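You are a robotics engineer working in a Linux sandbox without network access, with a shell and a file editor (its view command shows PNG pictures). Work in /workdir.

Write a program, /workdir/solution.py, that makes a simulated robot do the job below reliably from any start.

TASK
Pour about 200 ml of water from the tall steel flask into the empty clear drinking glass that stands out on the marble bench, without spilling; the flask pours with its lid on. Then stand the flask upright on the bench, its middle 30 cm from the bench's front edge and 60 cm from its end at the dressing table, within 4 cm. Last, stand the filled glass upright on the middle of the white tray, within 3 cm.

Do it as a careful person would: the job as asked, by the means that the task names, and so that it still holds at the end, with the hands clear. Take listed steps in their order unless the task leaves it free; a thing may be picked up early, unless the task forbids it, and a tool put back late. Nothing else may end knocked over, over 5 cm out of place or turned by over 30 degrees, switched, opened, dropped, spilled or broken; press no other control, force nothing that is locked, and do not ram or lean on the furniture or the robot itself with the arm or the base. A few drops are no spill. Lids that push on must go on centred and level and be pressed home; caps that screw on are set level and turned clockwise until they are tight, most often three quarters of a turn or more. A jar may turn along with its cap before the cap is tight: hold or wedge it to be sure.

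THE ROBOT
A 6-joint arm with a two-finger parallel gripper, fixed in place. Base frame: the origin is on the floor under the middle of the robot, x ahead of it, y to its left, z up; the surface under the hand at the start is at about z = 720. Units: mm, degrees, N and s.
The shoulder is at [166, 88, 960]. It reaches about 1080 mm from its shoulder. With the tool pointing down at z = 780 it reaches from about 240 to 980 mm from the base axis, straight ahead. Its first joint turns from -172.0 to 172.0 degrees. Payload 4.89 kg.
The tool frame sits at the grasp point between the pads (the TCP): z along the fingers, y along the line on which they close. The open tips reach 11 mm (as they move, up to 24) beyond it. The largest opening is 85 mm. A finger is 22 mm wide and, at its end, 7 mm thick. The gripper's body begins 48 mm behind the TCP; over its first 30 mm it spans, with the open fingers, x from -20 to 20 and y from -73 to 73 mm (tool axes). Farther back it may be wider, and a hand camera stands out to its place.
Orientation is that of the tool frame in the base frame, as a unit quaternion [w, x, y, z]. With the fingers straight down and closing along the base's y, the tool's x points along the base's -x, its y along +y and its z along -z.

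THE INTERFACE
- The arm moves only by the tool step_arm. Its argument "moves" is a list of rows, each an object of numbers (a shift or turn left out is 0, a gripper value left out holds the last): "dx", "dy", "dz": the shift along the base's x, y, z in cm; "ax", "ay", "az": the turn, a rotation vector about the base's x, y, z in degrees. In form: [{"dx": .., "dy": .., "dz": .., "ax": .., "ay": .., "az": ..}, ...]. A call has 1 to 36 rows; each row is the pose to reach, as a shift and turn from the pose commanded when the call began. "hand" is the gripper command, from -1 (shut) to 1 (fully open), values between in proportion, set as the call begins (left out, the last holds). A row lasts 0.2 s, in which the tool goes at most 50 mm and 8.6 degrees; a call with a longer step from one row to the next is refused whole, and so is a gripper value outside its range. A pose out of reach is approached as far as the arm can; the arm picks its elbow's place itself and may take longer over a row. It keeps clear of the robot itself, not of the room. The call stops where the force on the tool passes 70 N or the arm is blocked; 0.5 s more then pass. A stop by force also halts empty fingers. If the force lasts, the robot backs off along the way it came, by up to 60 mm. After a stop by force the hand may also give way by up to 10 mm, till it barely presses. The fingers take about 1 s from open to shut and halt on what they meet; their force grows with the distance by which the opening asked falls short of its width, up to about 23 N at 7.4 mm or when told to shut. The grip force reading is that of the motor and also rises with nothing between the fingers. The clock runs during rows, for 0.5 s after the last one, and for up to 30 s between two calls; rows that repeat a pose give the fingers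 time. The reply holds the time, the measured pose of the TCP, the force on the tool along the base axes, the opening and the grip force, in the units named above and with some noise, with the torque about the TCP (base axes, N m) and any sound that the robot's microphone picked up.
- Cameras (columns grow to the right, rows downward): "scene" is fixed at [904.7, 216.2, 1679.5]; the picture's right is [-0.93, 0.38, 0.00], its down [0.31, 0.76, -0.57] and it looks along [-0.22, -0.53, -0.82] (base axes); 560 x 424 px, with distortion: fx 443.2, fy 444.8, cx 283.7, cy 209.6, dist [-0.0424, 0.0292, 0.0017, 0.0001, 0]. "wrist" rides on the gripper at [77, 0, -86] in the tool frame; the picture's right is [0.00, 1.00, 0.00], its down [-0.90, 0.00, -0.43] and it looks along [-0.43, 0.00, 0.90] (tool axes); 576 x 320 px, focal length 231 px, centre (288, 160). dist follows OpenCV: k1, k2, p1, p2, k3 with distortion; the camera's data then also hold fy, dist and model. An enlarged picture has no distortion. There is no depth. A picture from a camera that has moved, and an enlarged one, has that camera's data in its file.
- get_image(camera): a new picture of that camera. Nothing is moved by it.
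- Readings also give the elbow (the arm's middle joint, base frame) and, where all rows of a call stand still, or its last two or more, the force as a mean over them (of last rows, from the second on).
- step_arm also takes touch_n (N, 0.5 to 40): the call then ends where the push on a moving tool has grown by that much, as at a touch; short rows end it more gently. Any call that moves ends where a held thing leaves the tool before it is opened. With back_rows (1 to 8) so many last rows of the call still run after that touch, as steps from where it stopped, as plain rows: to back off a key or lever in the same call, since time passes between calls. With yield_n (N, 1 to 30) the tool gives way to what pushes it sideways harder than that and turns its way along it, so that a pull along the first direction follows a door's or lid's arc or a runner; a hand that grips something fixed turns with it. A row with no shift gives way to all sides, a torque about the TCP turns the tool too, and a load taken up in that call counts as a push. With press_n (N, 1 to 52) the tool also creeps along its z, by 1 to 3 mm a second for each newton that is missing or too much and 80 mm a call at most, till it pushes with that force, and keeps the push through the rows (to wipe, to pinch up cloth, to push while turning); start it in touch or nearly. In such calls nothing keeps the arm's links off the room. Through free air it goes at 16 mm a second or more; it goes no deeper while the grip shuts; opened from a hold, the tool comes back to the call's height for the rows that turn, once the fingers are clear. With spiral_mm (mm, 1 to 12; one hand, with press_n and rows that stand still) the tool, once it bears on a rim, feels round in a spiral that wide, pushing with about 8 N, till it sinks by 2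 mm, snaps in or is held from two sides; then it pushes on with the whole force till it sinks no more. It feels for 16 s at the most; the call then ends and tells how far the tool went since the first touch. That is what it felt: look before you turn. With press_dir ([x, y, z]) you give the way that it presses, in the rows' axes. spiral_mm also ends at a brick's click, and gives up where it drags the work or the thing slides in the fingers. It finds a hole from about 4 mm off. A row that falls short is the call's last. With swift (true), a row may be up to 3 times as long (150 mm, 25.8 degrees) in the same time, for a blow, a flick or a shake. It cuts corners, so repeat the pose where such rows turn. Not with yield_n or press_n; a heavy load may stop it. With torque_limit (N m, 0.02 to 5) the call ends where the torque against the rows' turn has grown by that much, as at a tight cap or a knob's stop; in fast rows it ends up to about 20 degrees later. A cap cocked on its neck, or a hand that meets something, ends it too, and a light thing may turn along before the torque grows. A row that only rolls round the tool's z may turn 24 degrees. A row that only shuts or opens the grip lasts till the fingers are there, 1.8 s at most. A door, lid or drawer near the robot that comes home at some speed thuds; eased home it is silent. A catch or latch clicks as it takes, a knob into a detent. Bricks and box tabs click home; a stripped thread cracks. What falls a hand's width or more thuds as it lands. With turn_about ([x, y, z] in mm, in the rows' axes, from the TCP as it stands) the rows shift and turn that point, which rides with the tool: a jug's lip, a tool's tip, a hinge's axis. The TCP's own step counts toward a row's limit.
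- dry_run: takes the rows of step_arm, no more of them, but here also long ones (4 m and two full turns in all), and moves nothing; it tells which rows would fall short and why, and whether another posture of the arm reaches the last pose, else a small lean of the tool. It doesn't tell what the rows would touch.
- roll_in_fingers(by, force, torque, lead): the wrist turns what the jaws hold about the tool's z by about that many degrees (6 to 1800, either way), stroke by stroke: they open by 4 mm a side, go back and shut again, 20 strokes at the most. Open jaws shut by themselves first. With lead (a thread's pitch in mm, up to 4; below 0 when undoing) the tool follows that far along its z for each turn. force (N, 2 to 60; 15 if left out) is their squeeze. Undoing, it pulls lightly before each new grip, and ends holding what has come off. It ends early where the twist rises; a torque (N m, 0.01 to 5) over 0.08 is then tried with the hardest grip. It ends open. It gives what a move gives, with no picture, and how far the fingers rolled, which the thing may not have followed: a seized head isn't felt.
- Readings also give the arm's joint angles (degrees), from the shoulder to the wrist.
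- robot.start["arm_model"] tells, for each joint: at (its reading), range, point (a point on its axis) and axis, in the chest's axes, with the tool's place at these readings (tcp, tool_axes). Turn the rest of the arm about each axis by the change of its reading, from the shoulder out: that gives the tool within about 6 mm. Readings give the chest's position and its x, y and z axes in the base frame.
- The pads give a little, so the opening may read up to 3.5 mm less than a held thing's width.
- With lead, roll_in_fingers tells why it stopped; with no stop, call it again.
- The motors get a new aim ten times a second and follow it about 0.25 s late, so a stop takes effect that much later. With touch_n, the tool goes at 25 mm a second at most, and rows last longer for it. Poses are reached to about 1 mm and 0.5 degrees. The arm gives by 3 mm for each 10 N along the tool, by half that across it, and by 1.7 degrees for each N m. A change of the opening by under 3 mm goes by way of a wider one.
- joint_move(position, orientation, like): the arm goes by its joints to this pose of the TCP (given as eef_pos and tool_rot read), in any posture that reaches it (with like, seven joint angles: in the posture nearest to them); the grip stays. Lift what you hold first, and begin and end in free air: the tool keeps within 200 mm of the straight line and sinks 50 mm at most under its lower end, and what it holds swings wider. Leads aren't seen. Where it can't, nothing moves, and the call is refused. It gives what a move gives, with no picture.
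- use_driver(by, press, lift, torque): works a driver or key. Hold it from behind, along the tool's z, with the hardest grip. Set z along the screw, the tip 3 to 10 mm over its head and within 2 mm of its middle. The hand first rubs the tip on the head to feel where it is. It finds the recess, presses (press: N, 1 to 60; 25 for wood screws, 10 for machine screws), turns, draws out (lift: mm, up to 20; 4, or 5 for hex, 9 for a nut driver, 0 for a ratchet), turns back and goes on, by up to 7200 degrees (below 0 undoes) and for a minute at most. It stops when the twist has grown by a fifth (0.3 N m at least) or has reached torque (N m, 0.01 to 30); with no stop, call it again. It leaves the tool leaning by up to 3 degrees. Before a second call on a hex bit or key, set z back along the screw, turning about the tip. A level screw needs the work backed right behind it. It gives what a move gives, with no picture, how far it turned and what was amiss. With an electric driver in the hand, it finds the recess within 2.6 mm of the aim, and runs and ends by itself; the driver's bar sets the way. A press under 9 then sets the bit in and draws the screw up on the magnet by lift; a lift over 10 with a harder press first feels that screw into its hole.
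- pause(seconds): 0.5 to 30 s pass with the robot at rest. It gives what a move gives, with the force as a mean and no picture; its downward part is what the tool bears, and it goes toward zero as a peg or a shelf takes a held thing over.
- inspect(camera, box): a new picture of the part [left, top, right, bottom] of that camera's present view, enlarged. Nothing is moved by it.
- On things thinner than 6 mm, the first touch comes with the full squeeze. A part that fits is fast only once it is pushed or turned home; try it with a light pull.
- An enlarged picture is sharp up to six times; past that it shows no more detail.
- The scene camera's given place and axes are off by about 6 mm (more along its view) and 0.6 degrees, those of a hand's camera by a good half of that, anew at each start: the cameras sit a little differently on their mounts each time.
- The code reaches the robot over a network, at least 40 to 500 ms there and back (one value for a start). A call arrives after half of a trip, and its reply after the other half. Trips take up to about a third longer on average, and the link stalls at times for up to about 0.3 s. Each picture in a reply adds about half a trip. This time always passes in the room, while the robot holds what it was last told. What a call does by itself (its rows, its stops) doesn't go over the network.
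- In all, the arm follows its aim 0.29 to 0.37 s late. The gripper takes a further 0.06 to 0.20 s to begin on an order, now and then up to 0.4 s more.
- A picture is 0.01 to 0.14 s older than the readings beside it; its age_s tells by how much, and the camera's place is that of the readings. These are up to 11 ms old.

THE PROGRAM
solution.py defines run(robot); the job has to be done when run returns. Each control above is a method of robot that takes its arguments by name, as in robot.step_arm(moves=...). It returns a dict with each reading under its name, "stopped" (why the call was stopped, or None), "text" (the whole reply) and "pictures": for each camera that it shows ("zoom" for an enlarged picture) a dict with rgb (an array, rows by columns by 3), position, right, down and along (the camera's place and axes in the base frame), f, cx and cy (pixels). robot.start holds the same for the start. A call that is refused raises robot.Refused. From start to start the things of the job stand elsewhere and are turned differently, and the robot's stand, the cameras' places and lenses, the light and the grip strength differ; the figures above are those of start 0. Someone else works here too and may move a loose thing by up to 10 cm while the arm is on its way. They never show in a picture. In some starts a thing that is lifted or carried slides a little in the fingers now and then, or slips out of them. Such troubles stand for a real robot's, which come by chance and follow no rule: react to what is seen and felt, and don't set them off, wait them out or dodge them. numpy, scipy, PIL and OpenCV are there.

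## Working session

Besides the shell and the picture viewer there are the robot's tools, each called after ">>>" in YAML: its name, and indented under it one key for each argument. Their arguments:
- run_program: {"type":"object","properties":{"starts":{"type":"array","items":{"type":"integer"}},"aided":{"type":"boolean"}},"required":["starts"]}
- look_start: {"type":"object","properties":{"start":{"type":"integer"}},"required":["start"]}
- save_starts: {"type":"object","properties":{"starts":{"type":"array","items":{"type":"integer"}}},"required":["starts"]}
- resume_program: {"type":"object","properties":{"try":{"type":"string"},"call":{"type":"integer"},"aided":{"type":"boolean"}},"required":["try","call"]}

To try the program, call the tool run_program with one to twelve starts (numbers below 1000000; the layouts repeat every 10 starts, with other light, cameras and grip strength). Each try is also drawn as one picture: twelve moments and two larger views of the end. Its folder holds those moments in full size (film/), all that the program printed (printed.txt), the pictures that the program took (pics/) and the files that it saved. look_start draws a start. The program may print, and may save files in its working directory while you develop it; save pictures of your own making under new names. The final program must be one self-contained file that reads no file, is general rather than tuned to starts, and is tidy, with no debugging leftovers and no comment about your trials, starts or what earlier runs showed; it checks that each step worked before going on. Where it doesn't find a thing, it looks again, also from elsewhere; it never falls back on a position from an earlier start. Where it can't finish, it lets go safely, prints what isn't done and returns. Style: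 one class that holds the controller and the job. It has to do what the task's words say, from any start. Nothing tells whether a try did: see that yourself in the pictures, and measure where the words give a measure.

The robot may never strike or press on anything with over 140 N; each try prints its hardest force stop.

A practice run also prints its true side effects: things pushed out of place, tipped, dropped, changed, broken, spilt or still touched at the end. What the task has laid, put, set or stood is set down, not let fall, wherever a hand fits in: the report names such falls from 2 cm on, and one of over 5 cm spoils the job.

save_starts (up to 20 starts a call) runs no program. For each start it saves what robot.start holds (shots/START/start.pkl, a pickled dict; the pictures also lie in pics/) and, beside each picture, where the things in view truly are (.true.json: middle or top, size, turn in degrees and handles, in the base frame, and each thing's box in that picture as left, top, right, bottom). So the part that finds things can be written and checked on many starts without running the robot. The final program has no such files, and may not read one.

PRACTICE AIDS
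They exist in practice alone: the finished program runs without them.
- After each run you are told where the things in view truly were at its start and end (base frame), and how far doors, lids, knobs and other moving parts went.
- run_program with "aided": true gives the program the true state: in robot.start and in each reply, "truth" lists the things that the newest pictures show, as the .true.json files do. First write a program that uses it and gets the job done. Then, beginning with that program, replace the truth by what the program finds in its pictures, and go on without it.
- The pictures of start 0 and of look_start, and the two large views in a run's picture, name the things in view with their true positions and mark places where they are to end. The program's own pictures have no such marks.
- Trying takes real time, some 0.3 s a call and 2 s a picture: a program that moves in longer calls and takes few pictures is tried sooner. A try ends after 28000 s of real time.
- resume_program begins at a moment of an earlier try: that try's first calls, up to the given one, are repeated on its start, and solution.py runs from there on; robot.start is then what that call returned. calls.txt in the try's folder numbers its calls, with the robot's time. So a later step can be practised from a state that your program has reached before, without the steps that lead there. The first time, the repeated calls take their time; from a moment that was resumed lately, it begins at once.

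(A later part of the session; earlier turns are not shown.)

```bash
cd /workdir; ls -la . dev; cat dev/head.py dev/motion.py dev/mk.sh
```

```text
.:
total 32
drwxr-xr-x  7 agent agent 4096 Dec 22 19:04 .
drwxr-xr-x 22 root  root  4096 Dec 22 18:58 ..
drwxr-xr-x  3 agent agent 4096 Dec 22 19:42 dev
drwxr-xr-x  2 agent agent 4096 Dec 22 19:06 pics
drwxr-xr-x 21 agent agent 4096 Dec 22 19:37 runs
drwxr-xr-x 22 agent agent 4096 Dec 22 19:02 shots
-rw-r--r--  1 agent agent 1361 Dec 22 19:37 solution.py
drwxr-xr-x  3 agent agent 4096 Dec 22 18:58 start0

dev:
total 64
drwxr-xr-x 3 agent agent  4096 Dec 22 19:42 .
drwxr-xr-x 7 agent agent  4096 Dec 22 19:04 ..
drwxr-xr-x 2 agent agent  4096 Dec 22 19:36 __pycache__
-rw-r--r-- 1 agent agent  4511 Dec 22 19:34 base.py
-rw-r--r-- 1 agent agent  1123 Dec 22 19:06 cam.py
-rw-r--r-- 1 agent agent  4516 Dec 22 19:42 head.py
-rw-r--r-- 1 agent agent  1895 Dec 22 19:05 kin.py
-rw-r--r-- 1 agent agent    67 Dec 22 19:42 mk.sh
-rw-r--r-- 1 agent agent   447 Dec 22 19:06 mont.py
-rw-r--r-- 1 agent agent 11878 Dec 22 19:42 motion.py
-rw-r--r-- 1 agent agent     1 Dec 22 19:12 n.txt
-rw-r--r-- 1 agent agent     2 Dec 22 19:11 t.txt
"""Pour a glass of water from the flask, stand the flask at its place, put the glass on the tray.

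The flask is too wide for the jaws and too heavy for a pinch on its handle, so both fingers go
through the handle's loop from the side and spread. It is poured by rolling the wrist, and the
water is measured by the weight that the flask loses.

A hand pose is [x, y, z, heading, pitch, roll] in mm and degrees. At pitch 0 and roll 0 the
fingers lie level along the heading, with the camera on top.
"""
import itertools

import cv2
import numpy as np
from scipy.optimize import least_squares
from scipy.spatial.transform import Rotation, Slerp

UP = np.array([0.0, 0.0, 1.0])
BENCH_Z = 720.0

# The job. The flask's place is given along the bench from its end, and in from its front edge.
POUR_ML = 200.0
FLASK_PLACE = (600.0, 300.0)
ML_PER_NEWTON = 101.9

# The flask: heights above its foot, and distances from its axis towards the handle.
FLASK_RADIUS, LID_RADIUS = 57.0, 58.5
COLLAR_FOOT, COLLAR_TOP, LID_TOP = 238.0, 292.0, 314.0
SPOUT_OUT, SPOUT_UP = -75.0, 291.0
LOOP_OUT, LOOP_UP, LOOP_DEPTH = 79.0, 212.0, 8.0     # where the TCP sits in the handle's loop
FLASK_MIDDLE_OUT = 7.0
ML_PER_DEGREE = 90.0                                 # the most that one more degree of tilt pours
# Parts by which it can be turned: bearing from the handle, distance, height, half width, longest
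# stroke, and how far the flask walks outwards and sideways for each radian that it turns.
PUSH_PARTS = ((0.0, 88.0, 270.0, 12.5, 45.0, (35.0, 24.0)),
              (180.0, 66.0, 281.0, 10.0, 25.0, (26.0, 40.0)))

GLASS_RADIUS, GLASS_HEIGHT = 35.0, 132.0
GLASS_GRIPS = ((0.0, 98.0), (20.0, 108.0), (40.0, 110.0))     # pitch of the hand, height of the grip
TRAY_HALF, TRAY_RIM, TRAY_FLOOR = (148.5, 115.5), 19.0, 7.0

# Fixed furniture as boxes in the bench's frame: wall, dressing table, television stand and set.
FURNITURE = np.array([[(-3000, 790, -720), (3000, 3000, 3000)],
                      [(-3000, 230, -720), (-25, 3000, 320)],
                      [(950, 390, -720), (3000, 3000, 220)],
                      [(1150, 200, -720), (3000, 3000, 900)]], float)

# The arm: where its first two axes meet, and its link lengths.
ARM_BASE = np.array([60.0, 0.0, 960.0])
UPPER_ARM, FOREARM, WRIST_SIDE, WRIST_LINK, TOOL_LENGTH = 425.0, 392.0, 134.0, 100.0, 242.0
LEVEL_HAND = Rotation.from_matrix([[0, 0, 1], [0, -1, 0], [1, 0, 0]])
TRAVEL_Z = BENCH_Z + 430.0
FREE, LADEN, NEAR, CREEP = (40.0, 7.0), (20.0, 3.0), (8.0, 2.0), (2.0, 1.0)     # mm, degrees a row
SAFE = 15.0                                          # least margin that a planned move may have


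class Trouble(Exception):
    """A step could not be done."""


def unit(v):
    return v / np.maximum(np.linalg.norm(v, axis=-1, keepdims=True), 1e-9)


def bearing(degrees):
    """Level unit vectors for these headings."""
    a = np.radians(degrees)
    return np.stack([np.cos(a), np.sin(a), np.zeros_like(a)], -1)


def heading_of(v):
    return np.degrees(np.arctan2(v[..., 1], v[..., 0]))


def wrap(degrees, middle=0.0):
    return (degrees - middle + 180.0) % 360.0 - 180.0 + middle


def on_bench(xy, height=0.0):
    xy = np.asarray(xy, float)[..., :2]
    return np.concatenate([xy, np.full(xy.shape[:-1] + (1,), BENCH_Z + height)], -1)


def turn_of(poses):
    return Rotation.from_euler("ZYX", np.asarray(poses)[..., 3:], degrees=True) * LEVEL_HAND


def shifted(pose, ahead=0.0, up=0.0):
    """The pose moved along its fingers and upwards."""
    return np.r_[pose[:3] + ahead * turn_of(pose).apply(UP) + up * UP, pose[3:]]


class Job:
    """The controller and the job."""

    def __init__(self, robot):
        self.robot = robot
        self.reply = robot.start
        self.aim = self.measured()                   # the pose last commanded: place and turn
        self.pose = None                             # the same as a hand pose, once the wrist is level
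        self.mounts = {"wrist": np.zeros(6), "scene": np.zeros(6)}      # camera corrections
        self.bench = None                            # x, y of its corner, heading of its front edge
        self.flask = self.glass = self.tray = None   # x, y and, but for the glass, a heading
        self.load = None                             # "flask", "glass" or None
        self.side = 1                                # 1: the handle is to the hand's right, -1: left
        self.grip_height = 0.0                       # of the TCP above the load's foot
        self.poured = 0.0

    # ------------------------------------------------------------------ moving and feeling

    def measured(self):
        w, x, y, z = self.reply["tool_rot"]
        return np.array(self.reply["eef_pos"], float), Rotation.from_quat([x, y, z, w])

    def follow(self, poses, speed, **options):
        """Go through these poses. False if the arm was stopped or fell short."""
        poses = np.atleast_2d(poses)
        places = np.vstack([self.aim[0], poses[:, :3]])
        turns = Rotation.concatenate([self.aim[1], turn_of(poses)])
        cost = np.maximum(np.linalg.norm(np.diff(places, axis=0), axis=1) / speed[0],
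                          np.degrees((turns[1:] * turns[:-1].inv()).magnitude()) / speed[1])
        due = np.r_[0.0, np.cumsum(cost + 1e-6)]
        ticks = np.linspace(0.0, due[-1], int(np.ceil(due[-1])) + 1)[1:]
        for call in np.array_split(ticks, (len(ticks) + 35) // 36):
            place = np.stack([np.interp(call, due, column) for column in places.T], 1)
            turn = Slerp(due, turns)(call)
            rows = np.hstack([(place - self.aim[0]) / 10.0, (turn * self.aim[1].inv()).as_rotvec(degrees=True)])
            self.reply = self.robot.step_arm(
                moves=[dict(zip(("dx", "dy", "dz", "ax", "ay", "az"), row)) for row in rows.tolist()], **options)
            self.aim = place[-1], turn[-1]
            if self.reply["stopped"] or np.linalg.norm(self.measured()[0] - place[-1]) > 12.0:
                self.aim = self.measured()
                angles = (self.aim[1] * LEVEL_HAND.inv()).as_matrix()
                self.pose = np.r_[self.aim[0], heading_of(angles[:, 0]),
                                  np.degrees([-np.arcsin(angles[2, 0]), np.arctan2(angles[2, 1], angles[2, 2])])]
                return False
        self.pose = poses[-1].copy()
        return True

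    def must_follow(self, poses, speed, **options):
        if not self.follow(poses, speed, **options):
            raise Trouble("the arm was stopped on its way")

    def set_hand(self, opening):
        """Ask for this opening (mm), wait for the fingers and tell the opening that they reach."""
        self.reply = self.robot.step_arm(moves=[{"dx": 0.0}] * 7, hand=opening / 42.5 - 1.0)
        return self.reply["grip_width"]

    def weigh(self, seconds):
        """The weight that the hand bears, in N."""
        self.reply = self.robot.pause(seconds=seconds)
        return -self.reply.get("mean force", self.reply["contact_force"])[2]

    # ------------------------------------------------------------------ the arm among the things

    @staticmethod
    def arm_shape(poses):
        """Joint angles for poses with the wrist above the hand, and spheres that cover the arm."""
        poses = np.atleast_2d(poses)
        ahead = turn_of(poses).apply(UP)
        wrist = poses[:, :3] - TOOL_LENGTH * ahead
        span = np.maximum(np.hypot(*(wrist - ARM_BASE)[:, :2].T), WRIST_SIDE + 1.0)
        first = heading_of(wrist - ARM_BASE) - np.degrees(np.arcsin(WRIST_SIDE / span))
        out, left = bearing(first), bearing(first + 90.0)
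        forward = np.sum(ahead * out, 1)
        lean = np.arctan2(-ahead[:, 2] * np.sign(forward), np.abs(forward) + 0.01)
        link = np.sin(lean)[:, None] * out + np.cos(lean)[:, None] * UP
        upper_wrist = wrist + WRIST_LINK * link
        radius, height = np.sum((upper_wrist - ARM_BASE) * out, 1), upper_wrist[:, 2] - ARM_BASE[2]
        bend = np.arccos(np.clip((radius ** 2 + height ** 2 - UPPER_ARM ** 2 - FOREARM ** 2)
                                 / (2 * UPPER_ARM * FOREARM), -1, 1))
        lift = np.arctan2(radius, height) - np.arctan2(FOREARM * np.sin(bend), UPPER_ARM + FOREARM * np.cos(bend))
        swing = np.arctan2(np.sum(ahead * left, 1), np.sum(ahead * np.cross(left, link), 1))
        joints = np.stack([first, np.degrees(lift), 0 * first, np.degrees(bend), np.degrees(lift + bend - lean) - 90,
                           wrap(np.degrees(swing) - 90), poses[:, 5]], 1)
        elbow = ARM_BASE + UPPER_ARM * (np.sin(lift)[:, None] * out + np.cos(lift)[:, None] * UP)
        lower_wrist = upper_wrist - WRIST_SIDE * left
        links = ((ARM_BASE + WRIST_SIDE * left, elbow + WRIST_SIDE * left, 7, 60), (elbow, elbow + 60 * left, 2, 58),
                 (elbow, lower_wrist, 10, 42), (lower_wrist - 20 * left, upper_wrist, 4, 43),
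                 (upper_wrist + 10 * link, wrist, 3, 43), (wrist - 20 * ahead, wrist + 100 * ahead, 4, 43))
        centres = np.concatenate([np.linspace(a, b, n, axis=1) for a, b, n, _ in links], 1)
        return joints, centres, np.concatenate([np.full(n, r, float) for _, _, n, r in links])

    @staticmethod
    def hand_spheres(opening):
        """Spheres (x, y, z, radius in the tool frame) that cover the hand; the last is its camera."""
        half, tip = opening / 2.0, np.interp(opening, (25, 55, 85), (24, 20, 11))
        finger = [(half + 6, tip - 8, 15), (half + 7, tip - 24, 15), (half + 10, tip - 46, 21),
                  (half + 24, tip - 50, 17), (half / 2 + 36, -65, 22), (half / 2 + 8, -62, 24)]
        return np.array([(0, s * y, z, r) for s in (-1, 1) for y, z, r in finger]
                        + [(0, 0, -112, 42), (-45, 0, -105, 28), (77, 0, -90, 27)], float)

    def load_spheres(self, load, side):
        """Spheres in the tool frame that cover the flask or the glass in the hand."""
        if load == "glass":
            return np.array([(0, 0, 0, 40.0)])
        if load != "flask":
            return np.zeros((0, 4))
        rims = [(52 * x, 52 * y, h, 8) for x, y, _ in bearing(np.arange(0, 360, 45)) for h in (6, LID_TOP - 6)]
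        parts = np.array([(0, 0, h, 60) for h in np.linspace(56, 260, 6)] + rims
                         + [(88, 0, h, 20) for h in np.linspace(162, 270, 6)] + [(-66, 0, 284, 12)], float)
        out, across, up, radius = parts.T
        return np.stack([out - LOOP_OUT, side * (LOOP_UP - up), across - LOOP_DEPTH, radius], 1)

    @staticmethod
    def carried(poses, spheres):
        poses = np.atleast_2d(poses)
        return poses[:, None, :3] + np.einsum("nij,kj->nki", turn_of(poses).as_matrix(), spheres[:, :3])

    def flask_cylinders(self, flask):
        handle = bearing(flask[2])[:2]
        return [(flask[:2], LID_RADIUS, LID_TOP), (flask[:2] + 82 * handle, 27.0, 284.0),
                (flask[:2] - 62 * handle, 15.0, COLLAR_TOP)]

    def margin(self, poses, load=None, side=None, spare=None, **things):
        """The least room (mm) that these poses leave to the things, the furniture and the joints' ends.

        The hand and its load may come close to the thing named by spare. Things may be given other
        places than those last seen, or None to leave them out.
        """
        joints, arm, arm_radii = self.arm_shape(poses)
        low, high = np.array([(-160, -80, -1, 20, -58, -163, -160), (160, 104, 1, 152, 260, 150, 160)], float)
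        free = np.delete(np.minimum(joints - low, high - joints), 2, 1)
        gaps = [SAFE + 3.0 * free.min()]
        if np.abs(joints[:, 1] + joints[:, 3] - joints[:, 4] - 90).max() > 62:
            gaps.append(0.0)
        held = np.vstack([self.hand_spheres(85.0 if load or spare != "flask" else 55.0),
                          self.load_spheres(load, side or self.side)])
        centres = np.concatenate([arm, self.carried(poses, held)], 1)
        radii, hand = np.r_[arm_radii, held[:, 3]], len(arm_radii)

        along, inward = bearing(self.bench[2]), bearing(self.bench[2] + 90.0)
        local = (centres - on_bench(self.bench)) @ np.stack([along, inward, UP], 1)
        for box_low, box_high in FURNITURE:
            outside = np.maximum(np.maximum(box_low - local, local - box_high), 0.0)
            gaps.append((np.linalg.norm(outside, axis=-1) - radii).min())
        bare = len(radii) - len(self.load_spheres(load, 1))
        gaps.append((local[:, :bare, 2] - radii[:bare]).min() + SAFE)

        def gap(cylinder, among):
            middle, radius, height = cylinder
            beside = np.linalg.norm(centres[:, among, :2] - middle, axis=-1) - radius
            above = local[:, among, 2] - height
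            apart = np.hypot(np.maximum(beside, 0), np.maximum(above, 0)) + np.minimum(np.maximum(beside, above), 0)
            return (apart - radii[among]).min()

        things = {"flask": self.flask, "glass": self.glass, **things}
        for name, place in things.items():
            if place is not None and name != load:
                cylinders = self.flask_cylinders(place) if name == "flask" else [(place[:2], 36.0, GLASS_HEIGHT)]
                gaps += [gap(cylinder, slice(hand if name == spare else None)) for cylinder in cylinders]
        gaps += [gap(part, slice(hand - 7, None)) for part in (((0, 0), 215.0, 90.0), (ARM_BASE[:2], 85.0, 310.0))]
        own = np.linalg.norm(centres[:, hand:, None] - arm[:, None, :19], axis=-1)
        gaps.append((own - radii[hand:, None] - arm_radii[:19]).min())
        return min(gaps)

    @staticmethod
    def between(start, end, about_wrist=False, draw_in=0.0):
        """Poses from start to end: straight, or with the wrist on an arc round the robot."""
        ends = np.array([start, end], float)
        ends[:, 3] = wrap(ends[:, 3], heading_of(ends[0, :2] + ends[1, :2] - 2 * ARM_BASE[:2]) + 60.0)
        poses = np.linspace(*ends, 25)
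        if about_wrist:
            wrist = ends[:, :3] - TOOL_LENGTH * turn_of(ends).apply(UP) - ARM_BASE
            radius = np.linspace(*np.hypot(*wrist[:, :2].T), 25)
            radius += draw_in * (450.0 - radius) * np.sin(np.linspace(0, np.pi, 25))
            poses[:, :2] = (ARM_BASE + radius[:, None] * bearing(np.linspace(*heading_of(wrist), 25))
                            + TOOL_LENGTH * turn_of(poses).apply(UP))[:, :2]
        return poses

    def route(self, start, end, height, **context):
        """The margin and the legs of a way up to that height, across, and down to the end pose."""
        level = 0.0 if context.get("load") != "glass" else start[4]
        top = [np.r_[pose[:2], max(pose[2], height), pose[3], level, pose[5]] for pose in (start, end)]
        rise, descent = self.between(start, top[0]), self.between(top[1], end)
        best = None
        for shape in ((False, 0.0), (True, 0.0), (True, 0.5), (True, 1.0)):
            across = self.between(*top, *shape)
            room = self.margin(across, **context)
            if best is None or room > best[0]:
                best = room, across
            if room >= 3 * SAFE:
                break
        return min(best[0], self.margin(descent, **context)), (rise, best[1], descent)

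    def travel(self, end, height=TRAVEL_Z, **context):
        room, legs = self.route(self.pose, end, height, load=self.load, **context)
        if room < SAFE / 3:
            raise Trouble("there is no free way")
        for leg in legs:
            if np.abs(leg[-1] - leg[0]).max() > 0.5:
                self.must_follow(leg, LADEN if self.load else FREE)

    def level_wrist(self, facing):
        """Change to the posture with the wrist above a level hand, high above the bench."""
        for turn, reach in itertools.product((0, -15, 15, -30), (620, 700)):
            pose = np.r_[bearing(facing + turn)[:2] * reach, 1300.0, facing + turn, 0.0, 0.0]
            x, y, z, w = turn_of(pose).as_quat().tolist()
            try:
                self.reply = self.robot.joint_move(position=pose[:3].tolist(), orientation=[w, x, y, z],
                                                   like=self.arm_shape(pose)[0][0].tolist())
            except self.robot.Refused:
                continue
            self.aim, self.pose = self.measured(), pose
            if np.abs(self.reply["joint angles"] - self.arm_shape(pose)[0][0]).max() < 20:
                return self.must_follow(pose, NEAR)
        raise Trouble("the arm could not level its hand")

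cd /workdir/dev; cat head.py motion.py vision.py tasks.py > job.py
```

```bash
cd /workdir; cat dev/base.py dev/cam.py dev/mont.py; cat solution.py; ls runs shots shots/0 shots/0/pics
```

```text
import numpy as np, pickle, cv2
from scipy.spatial.transform import Rotation as Rot
def q2R(q): return Rot.from_quat([q[1],q[2],q[3],q[0]]).as_matrix()
def R2q(R):
    q=Rot.from_matrix(R).as_quat(); return [float(q[3]),float(q[0]),float(q[1]),float(q[2])]
def unit(v): v=np.asarray(v,float); return v/np.linalg.norm(v)
def frame(z,xhint):
    z=unit(z); x=np.asarray(xhint,float); x=unit(x-z*(x@z)); return np.stack([x,np.cross(z,x),z],1)
def hd(a): a=np.radians(a); return np.array([np.cos(a),np.sin(a),0.])
UP=np.array([0,0,1.])
class Dev:
    def __init__(s,robot):
        s.r=robot; s.last=robot.start; s.sync(); s.n=0; s.log=[]
    def sync(s):
        s.p=np.array(s.last['eef_pos'],float); s.R=q2R(s.last['tool_rot'])
    def truth(s,rep=None):
        t=(rep or s.last).get('truth')
        if isinstance(t,dict): t=t['things']
        return {x['name']:x for x in t}
    def rows(s,poses):
        out=[]
        for p,R in poses:
            d=(p-s.p)/10; a=np.degrees(Rot.from_matrix(R@s.R.T).as_rotvec())
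            out.append(dict(dx=d[0],dy=d[1],dz=d[2],ax=a[0],ay=a[1],az=a[2]))
        return [{k:float(v) for k,v in r.items()} for r in out]
    def path(s,poses,**kw):
        for i in range(0,len(poses),36):
            ch=poses[i:i+36]
            s.last=s.r.step_arm(moves=s.rows(ch),**kw)
            if s.last['stopped']:
                print('STOP',s.last['stopped']); s.sync(); break
            s.p,s.R=ch[-1]
        return s.last
    def line(s,p,R=None,v=40,w=7):
        R=s.R if R is None else R; p=np.asarray(p,float)
        rv=Rot.from_matrix(R@s.R.T).as_rotvec()
        n=max(1,int(np.ceil(max(np.linalg.norm(p-s.p)/v,np.degrees(np.linalg.norm(rv))/w))))
        return [(s.p+(p-s.p)*k/n,Rot.from_rotvec(rv*k/n).as_matrix()@s.R) for k in range(1,n+1)]
    def go(s,p,R=None,v=40,w=7,**kw): return s.path(s.line(p,R,v,w),**kw)
    def hand(s,h,n=5): return s.path([(s.p,s.R)]*n,hand=h)
    def show(s,tag='',rep=None):
        r=rep or s.last
        print(tag,{k:r[k] for k in ('t','eef_pos','contact_force','moment','grip_width','grasp_force','joint angles') if k in r})
    def snap(s,cam,name,box=None):
        r=s.r.inspect(camera=cam,box=box) if box else s.r.get_image(camera=cam)
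        pic=r['pictures']['zoom' if box else cam]
        pickle.dump(pic,open(name+'.pkl','wb')); cv2.imwrite(name+'.png',pic['rgb'][...,::-1])
        return r
def next_exp():
    n=int(open('/workdir/dev/n.txt').read()); open('/workdir/dev/n.txt','w').write(str(n+1)); return n
def flask(d,tag=''):
    r=d.r.get_image(camera='scene'); T=d.truth(r); f=T.get('steel flask')
    if f is None: print('   no flask'); return T
    lid=T.get('flask lid',{}).get('centre'); print('   flask',tag,f['centre'],f['yaw'],'tilt',f['tilt'],'handle',f['handles'],'lid',lid); return T
def axis_of(T):
    f=T['steel flask']; u=hd(f['yaw']); c=np.array(f['centre'])-u*15.3; c[2]=720; return c,u
def brief(tag,r):
    F=r.get('mean force',r['contact_force'])
    print(tag,'p',r['eef_pos'],'F',F,'M',r['moment'],'w',r['grip_width'],'g',r['grasp_force'],r.get('stopped') or '')
from cam import proj
def zoom(d,name,p,half=60):
    c=proj(d.r.start['pictures']['scene'],p); b=[max(0,int(c[0]-half)),max(0,int(c[1]-half*.75)),min(560,int(c[0]+half)),min(424,int(c[1]+half*.75))]
    return d.snap('scene',name,b)
def flask_pose(T):
    f=T['steel flask']; C=np.array(f['centre']); H=np.array(f['handles'][0])
    if 'flask lid' not in T: return None
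    L=np.array(T['flask lid']['centre'])
    M=np.array([[15.3,0,146],[99.5,0,213],[0,0,292.]]); W=np.array([C,H,L])
    R=Rot.align_vectors(W-W.mean(0),M-M.mean(0))[0].as_matrix(); return W.mean(0)-R@M.mean(0),R
def inhand(d,tag,rep=None):
    T=d.truth(d.r.get_image(camera='scene')); r=rep or d.last
    try: o,R=flask_pose(T)
    except Exception: print(tag,'no truth'); return
    p=np.array(r['eef_pos']); Rt=q2R(r['tool_rot']); tip=o+R@[-75,0,291]
    print(tag,'tilt %.1f'%np.degrees(np.arccos(R[2,2])),'tip(tool)',Rt.T@(tip-p),'tcp(flask)',R.T@(p-o),'axis(tool)',np.degrees(Rt.T@R[:,2]),'tip',tip)
def rotv(v,deg): return Rot.from_rotvec(unit(v)*np.radians(deg)).as_matrix()
import json
def load_shot(i):
    s=pickle.load(open(f'/workdir/shots/{i}/start.pkl','rb')); T={}
    for c in ('scene','wrist'):
        for t in json.load(open(f'/workdir/shots/{i}/pics/000_{c}.true.json'))['things']: T[t['name']]=t
    return s,T
def bench_of(T):
    b=T['marble bench']; x=hd(b['yaw']); y=np.cross(UP,x); return np.array(b['top'])-605*x-390*y,x,y
import numpy as np, cv2
def proj(pic,P):
    d=np.asarray(P,float)-pic['position']
    z=d@pic['along']; z=np.where(z>1,z,np.nan); x=d@pic['right']/z; y=d@pic['down']/z
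    if pic.get('dist') is not None:
        k1,k2,p1,p2,k3=pic['dist']; r2=x*x+y*y; g=1+r2*(k1+r2*(k2+r2*k3))
        x,y=x*g+2*p1*x*y+p2*(r2+2*x*x),y*g+p1*(r2+2*y*y)+2*p2*x*y
    return np.stack([pic['f']*x+pic['cx'],pic.get('fy',pic['f'])*y+pic['cy']],-1)
def rect(pic,o,u,v,ur,vr,res):
    U,V=np.meshgrid(np.arange(ur[0],ur[1],res),np.arange(vr[1],vr[0],-res))
    uv=np.nan_to_num(proj(pic,np.asarray(o)+U[...,None]*u+V[...,None]*v),nan=-10).astype(np.float32)
    return cv2.remap(pic['rgb'],uv[...,0]-.5,uv[...,1]-.5,cv2.INTER_CUBIC)
def grid(im,ur,vr,res,step=20):
    im=im.copy()
    for u in range(int(np.ceil(ur[0]/step))*step,ur[1],step):
        x=int((u-ur[0])/res); im[::4,x]=(0,255,0); cv2.putText(im,str(u),(x+1,10),0,.33,(255,255,0),1)
    for v in range(int(np.ceil(vr[0]/step))*step,vr[1],step):
        y=int((vr[1]-v)/res)
        if y<len(im): im[y,::4]=(0,255,0); cv2.putText(im,str(v),(0,y-1),0,.33,(255,255,0),1)
    return im
import sys
from PIL import Image
out,n=sys.argv[1],int(sys.argv[2]); fs=sys.argv[3:]
sc=1
if fs[0].startswith('x'): sc=float(fs[0][1:]); fs=fs[1:]
ims=[Image.open(f).convert('RGB') for f in fs]
ims=[i.resize((int(i.width*sc),int(i.height*sc)),Image.LANCZOS) for i in ims]
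w=max(i.width for i in ims);h=max(i.height for i in ims)
M=Image.new('RGB',(w*n,h*((len(ims)+n-1)//n)))
for i,im in enumerate(ims): M.paste(im,((i%n)*w,(i//n)*h))
M.save(out)
import sys; sys.path.insert(0,'/workdir/dev')
from base import *
from kin import *
np.set_printoptions(precision=1,suppress=True,linewidth=200)
def run(robot):
    d=Dev(robot); T=d.truth(); K=Kin(robot.start); c,u=axis_of(T)
    z=np.cross(UP,u); z*=np.sign(z@c); R=frame(z,u); p=c+u*79+UP*212+z*8
    pp=p-z*100; qs=K.allik(pp+UP*200,R); q=min(qs,key=lambda q:q[3])
    r=robot.joint_move(position=list(pp+UP*200),orientation=R2q(R),like=K.seven(q)); d.last=r; d.p,d.R=pp+UP*200,R
    d.go(pp,R,hand=0.3); d.go(p,v=10); d.hand(1,8); d.go(p+UP*20,v=3); d.go(p+UP*170,v=15); inhand(d,'up')
    az=np.degrees(np.arctan2(c[1],c[0])); P0=hd(az)*600+UP*d.p[2]; h0=np.degrees(np.arctan2(z[1],z[0]))
    def pose(a): return P0,rotv(UP,az+a-h0)@R
    def tell(tag,t0,n):
        r=d.last; Rm=q2R(r['tool_rot']); print(tag,'dt %.1f (%.1f)'%(r['t']-t0,.2*n+.5),np.array(r['joint angles']),'err',np.array(r['eef_pos'])-d.p,np.degrees(Rot.from_matrix(Rm@d.R.T).as_rotvec()),r['contact_force'],r['stopped'])
    d.go(*pose(20),v=20,w=3)
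    for step in (2,4,1.5):
        for seq in (np.arange(20,74,step),np.arange(72,19,-step)):
            t=d.last['t']; d.path([pose(a) for a in seq]); tell(f'sweep{step}',t,len(seq))
        inhand(d,'  ')
    for a in np.arange(36,76,4): t=d.last['t']; n=len(d.line(*pose(a),w=1)); d.go(*pose(a),w=1); tell(a,t,n)
    inhand(d,'  ')
runs:
002_start9
003_start4
004_start0
005_start0
006_start2
007_start2
008_start12
008_start14
008_start2
008_start4
009_start14
009_start19
010_start2
010_start5
010_start6
011_start17
011_start5
012_start24
012_start29

shots:
0
1
10
11
12
13
14
15
16
17
18
19
2
3
4
5
6
7
8
9

shots/0:
pics
start.pkl

shots/0/pics:
000_scene.json
000_scene.png
000_scene.true.json
000_wrist.json
000_wrist.png
000_wrist.true.json
```

```bash
cd /workdir; python dev/mont.py /tmp/m.png 3 shots/{0,1,2,3,4,5,6,7,8}/pics/000_scene.png; python dev/mont.py /tmp/m2.png 3 shots/{0,1,2,3,4,5,6,7,8,9}/pics/000_wrist.png; cat shots/0/pics/000_scene.true.json; cat shots/0/pics/000_scene.json; cat shots/0/pics/000_wrist.json
```

```text
{"time_s": 0.0, "things": [{"name": "steel flask", "centre": [631.0, -515.0, 866.0], "size": [180.0, 114.0, 292.0], "yaw": 167.0, "tilt": 0, "foot_top_z": [720.0, 1012.0], "handles": [[549.0, -497.0, 933.0]], "box": [234, 98, 313, 198]}, {"name": "drinking glass", "centre": [739.0, -122.0, 786.0], "size": [71.0, 71.0, 132.0], "yaw": -9.0, "tilt": 0, "foot_top_z": [720.0, 852.0], "box": [280, 280, 316, 333]}, {"name": "marble bench", "top": [605.0, -456.0, 720.0], "size": [1200.0, 770.0], "yaw": -135.0}, {"name": "white tray", "centre": [1027.0, -339.0, 729.0], "size": [231.0, 297.0, 19.0], "yaw": -152.0, "tilt": 0, "foot_top_z": [720.0, 739.0], "box": [75, 220, 224, 355]}, {"name": "flask lid", "centre": [646.0, -519.0, 1012.0], "size":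 [117.0, 117.0, 44.0], "yaw": 167.0, "tilt": 0, "foot_top_z": [990.0, 1034.0], "box": [242, 78, 294, 118]}]}{"position": [904.7, 216.2, 1679.5], "right": [-0.9256, 0.3785, 0.0], "down": [0.3106, 0.7595, -0.5715], "along": [-0.2163, -0.529, -0.8206], "f": 443.2, "cx": 283.7, "cy": 209.6, "fy": 444.8, "dist": [-0.0424, 0.0292, 0.0017, 0.0001, 0], "model": "radial", "age_s": 0.088}{"position": [400.4, -293.5, 1269.4], "right": [-0.0005, 1.0, 0.001], "down": [0.9024, -0.0001, 0.4309], "along": [0.4309, 0.0011, -0.9024], "f": 231.2, "cx": 288.0, "cy": 160.0, "age_s": 0.042}
```

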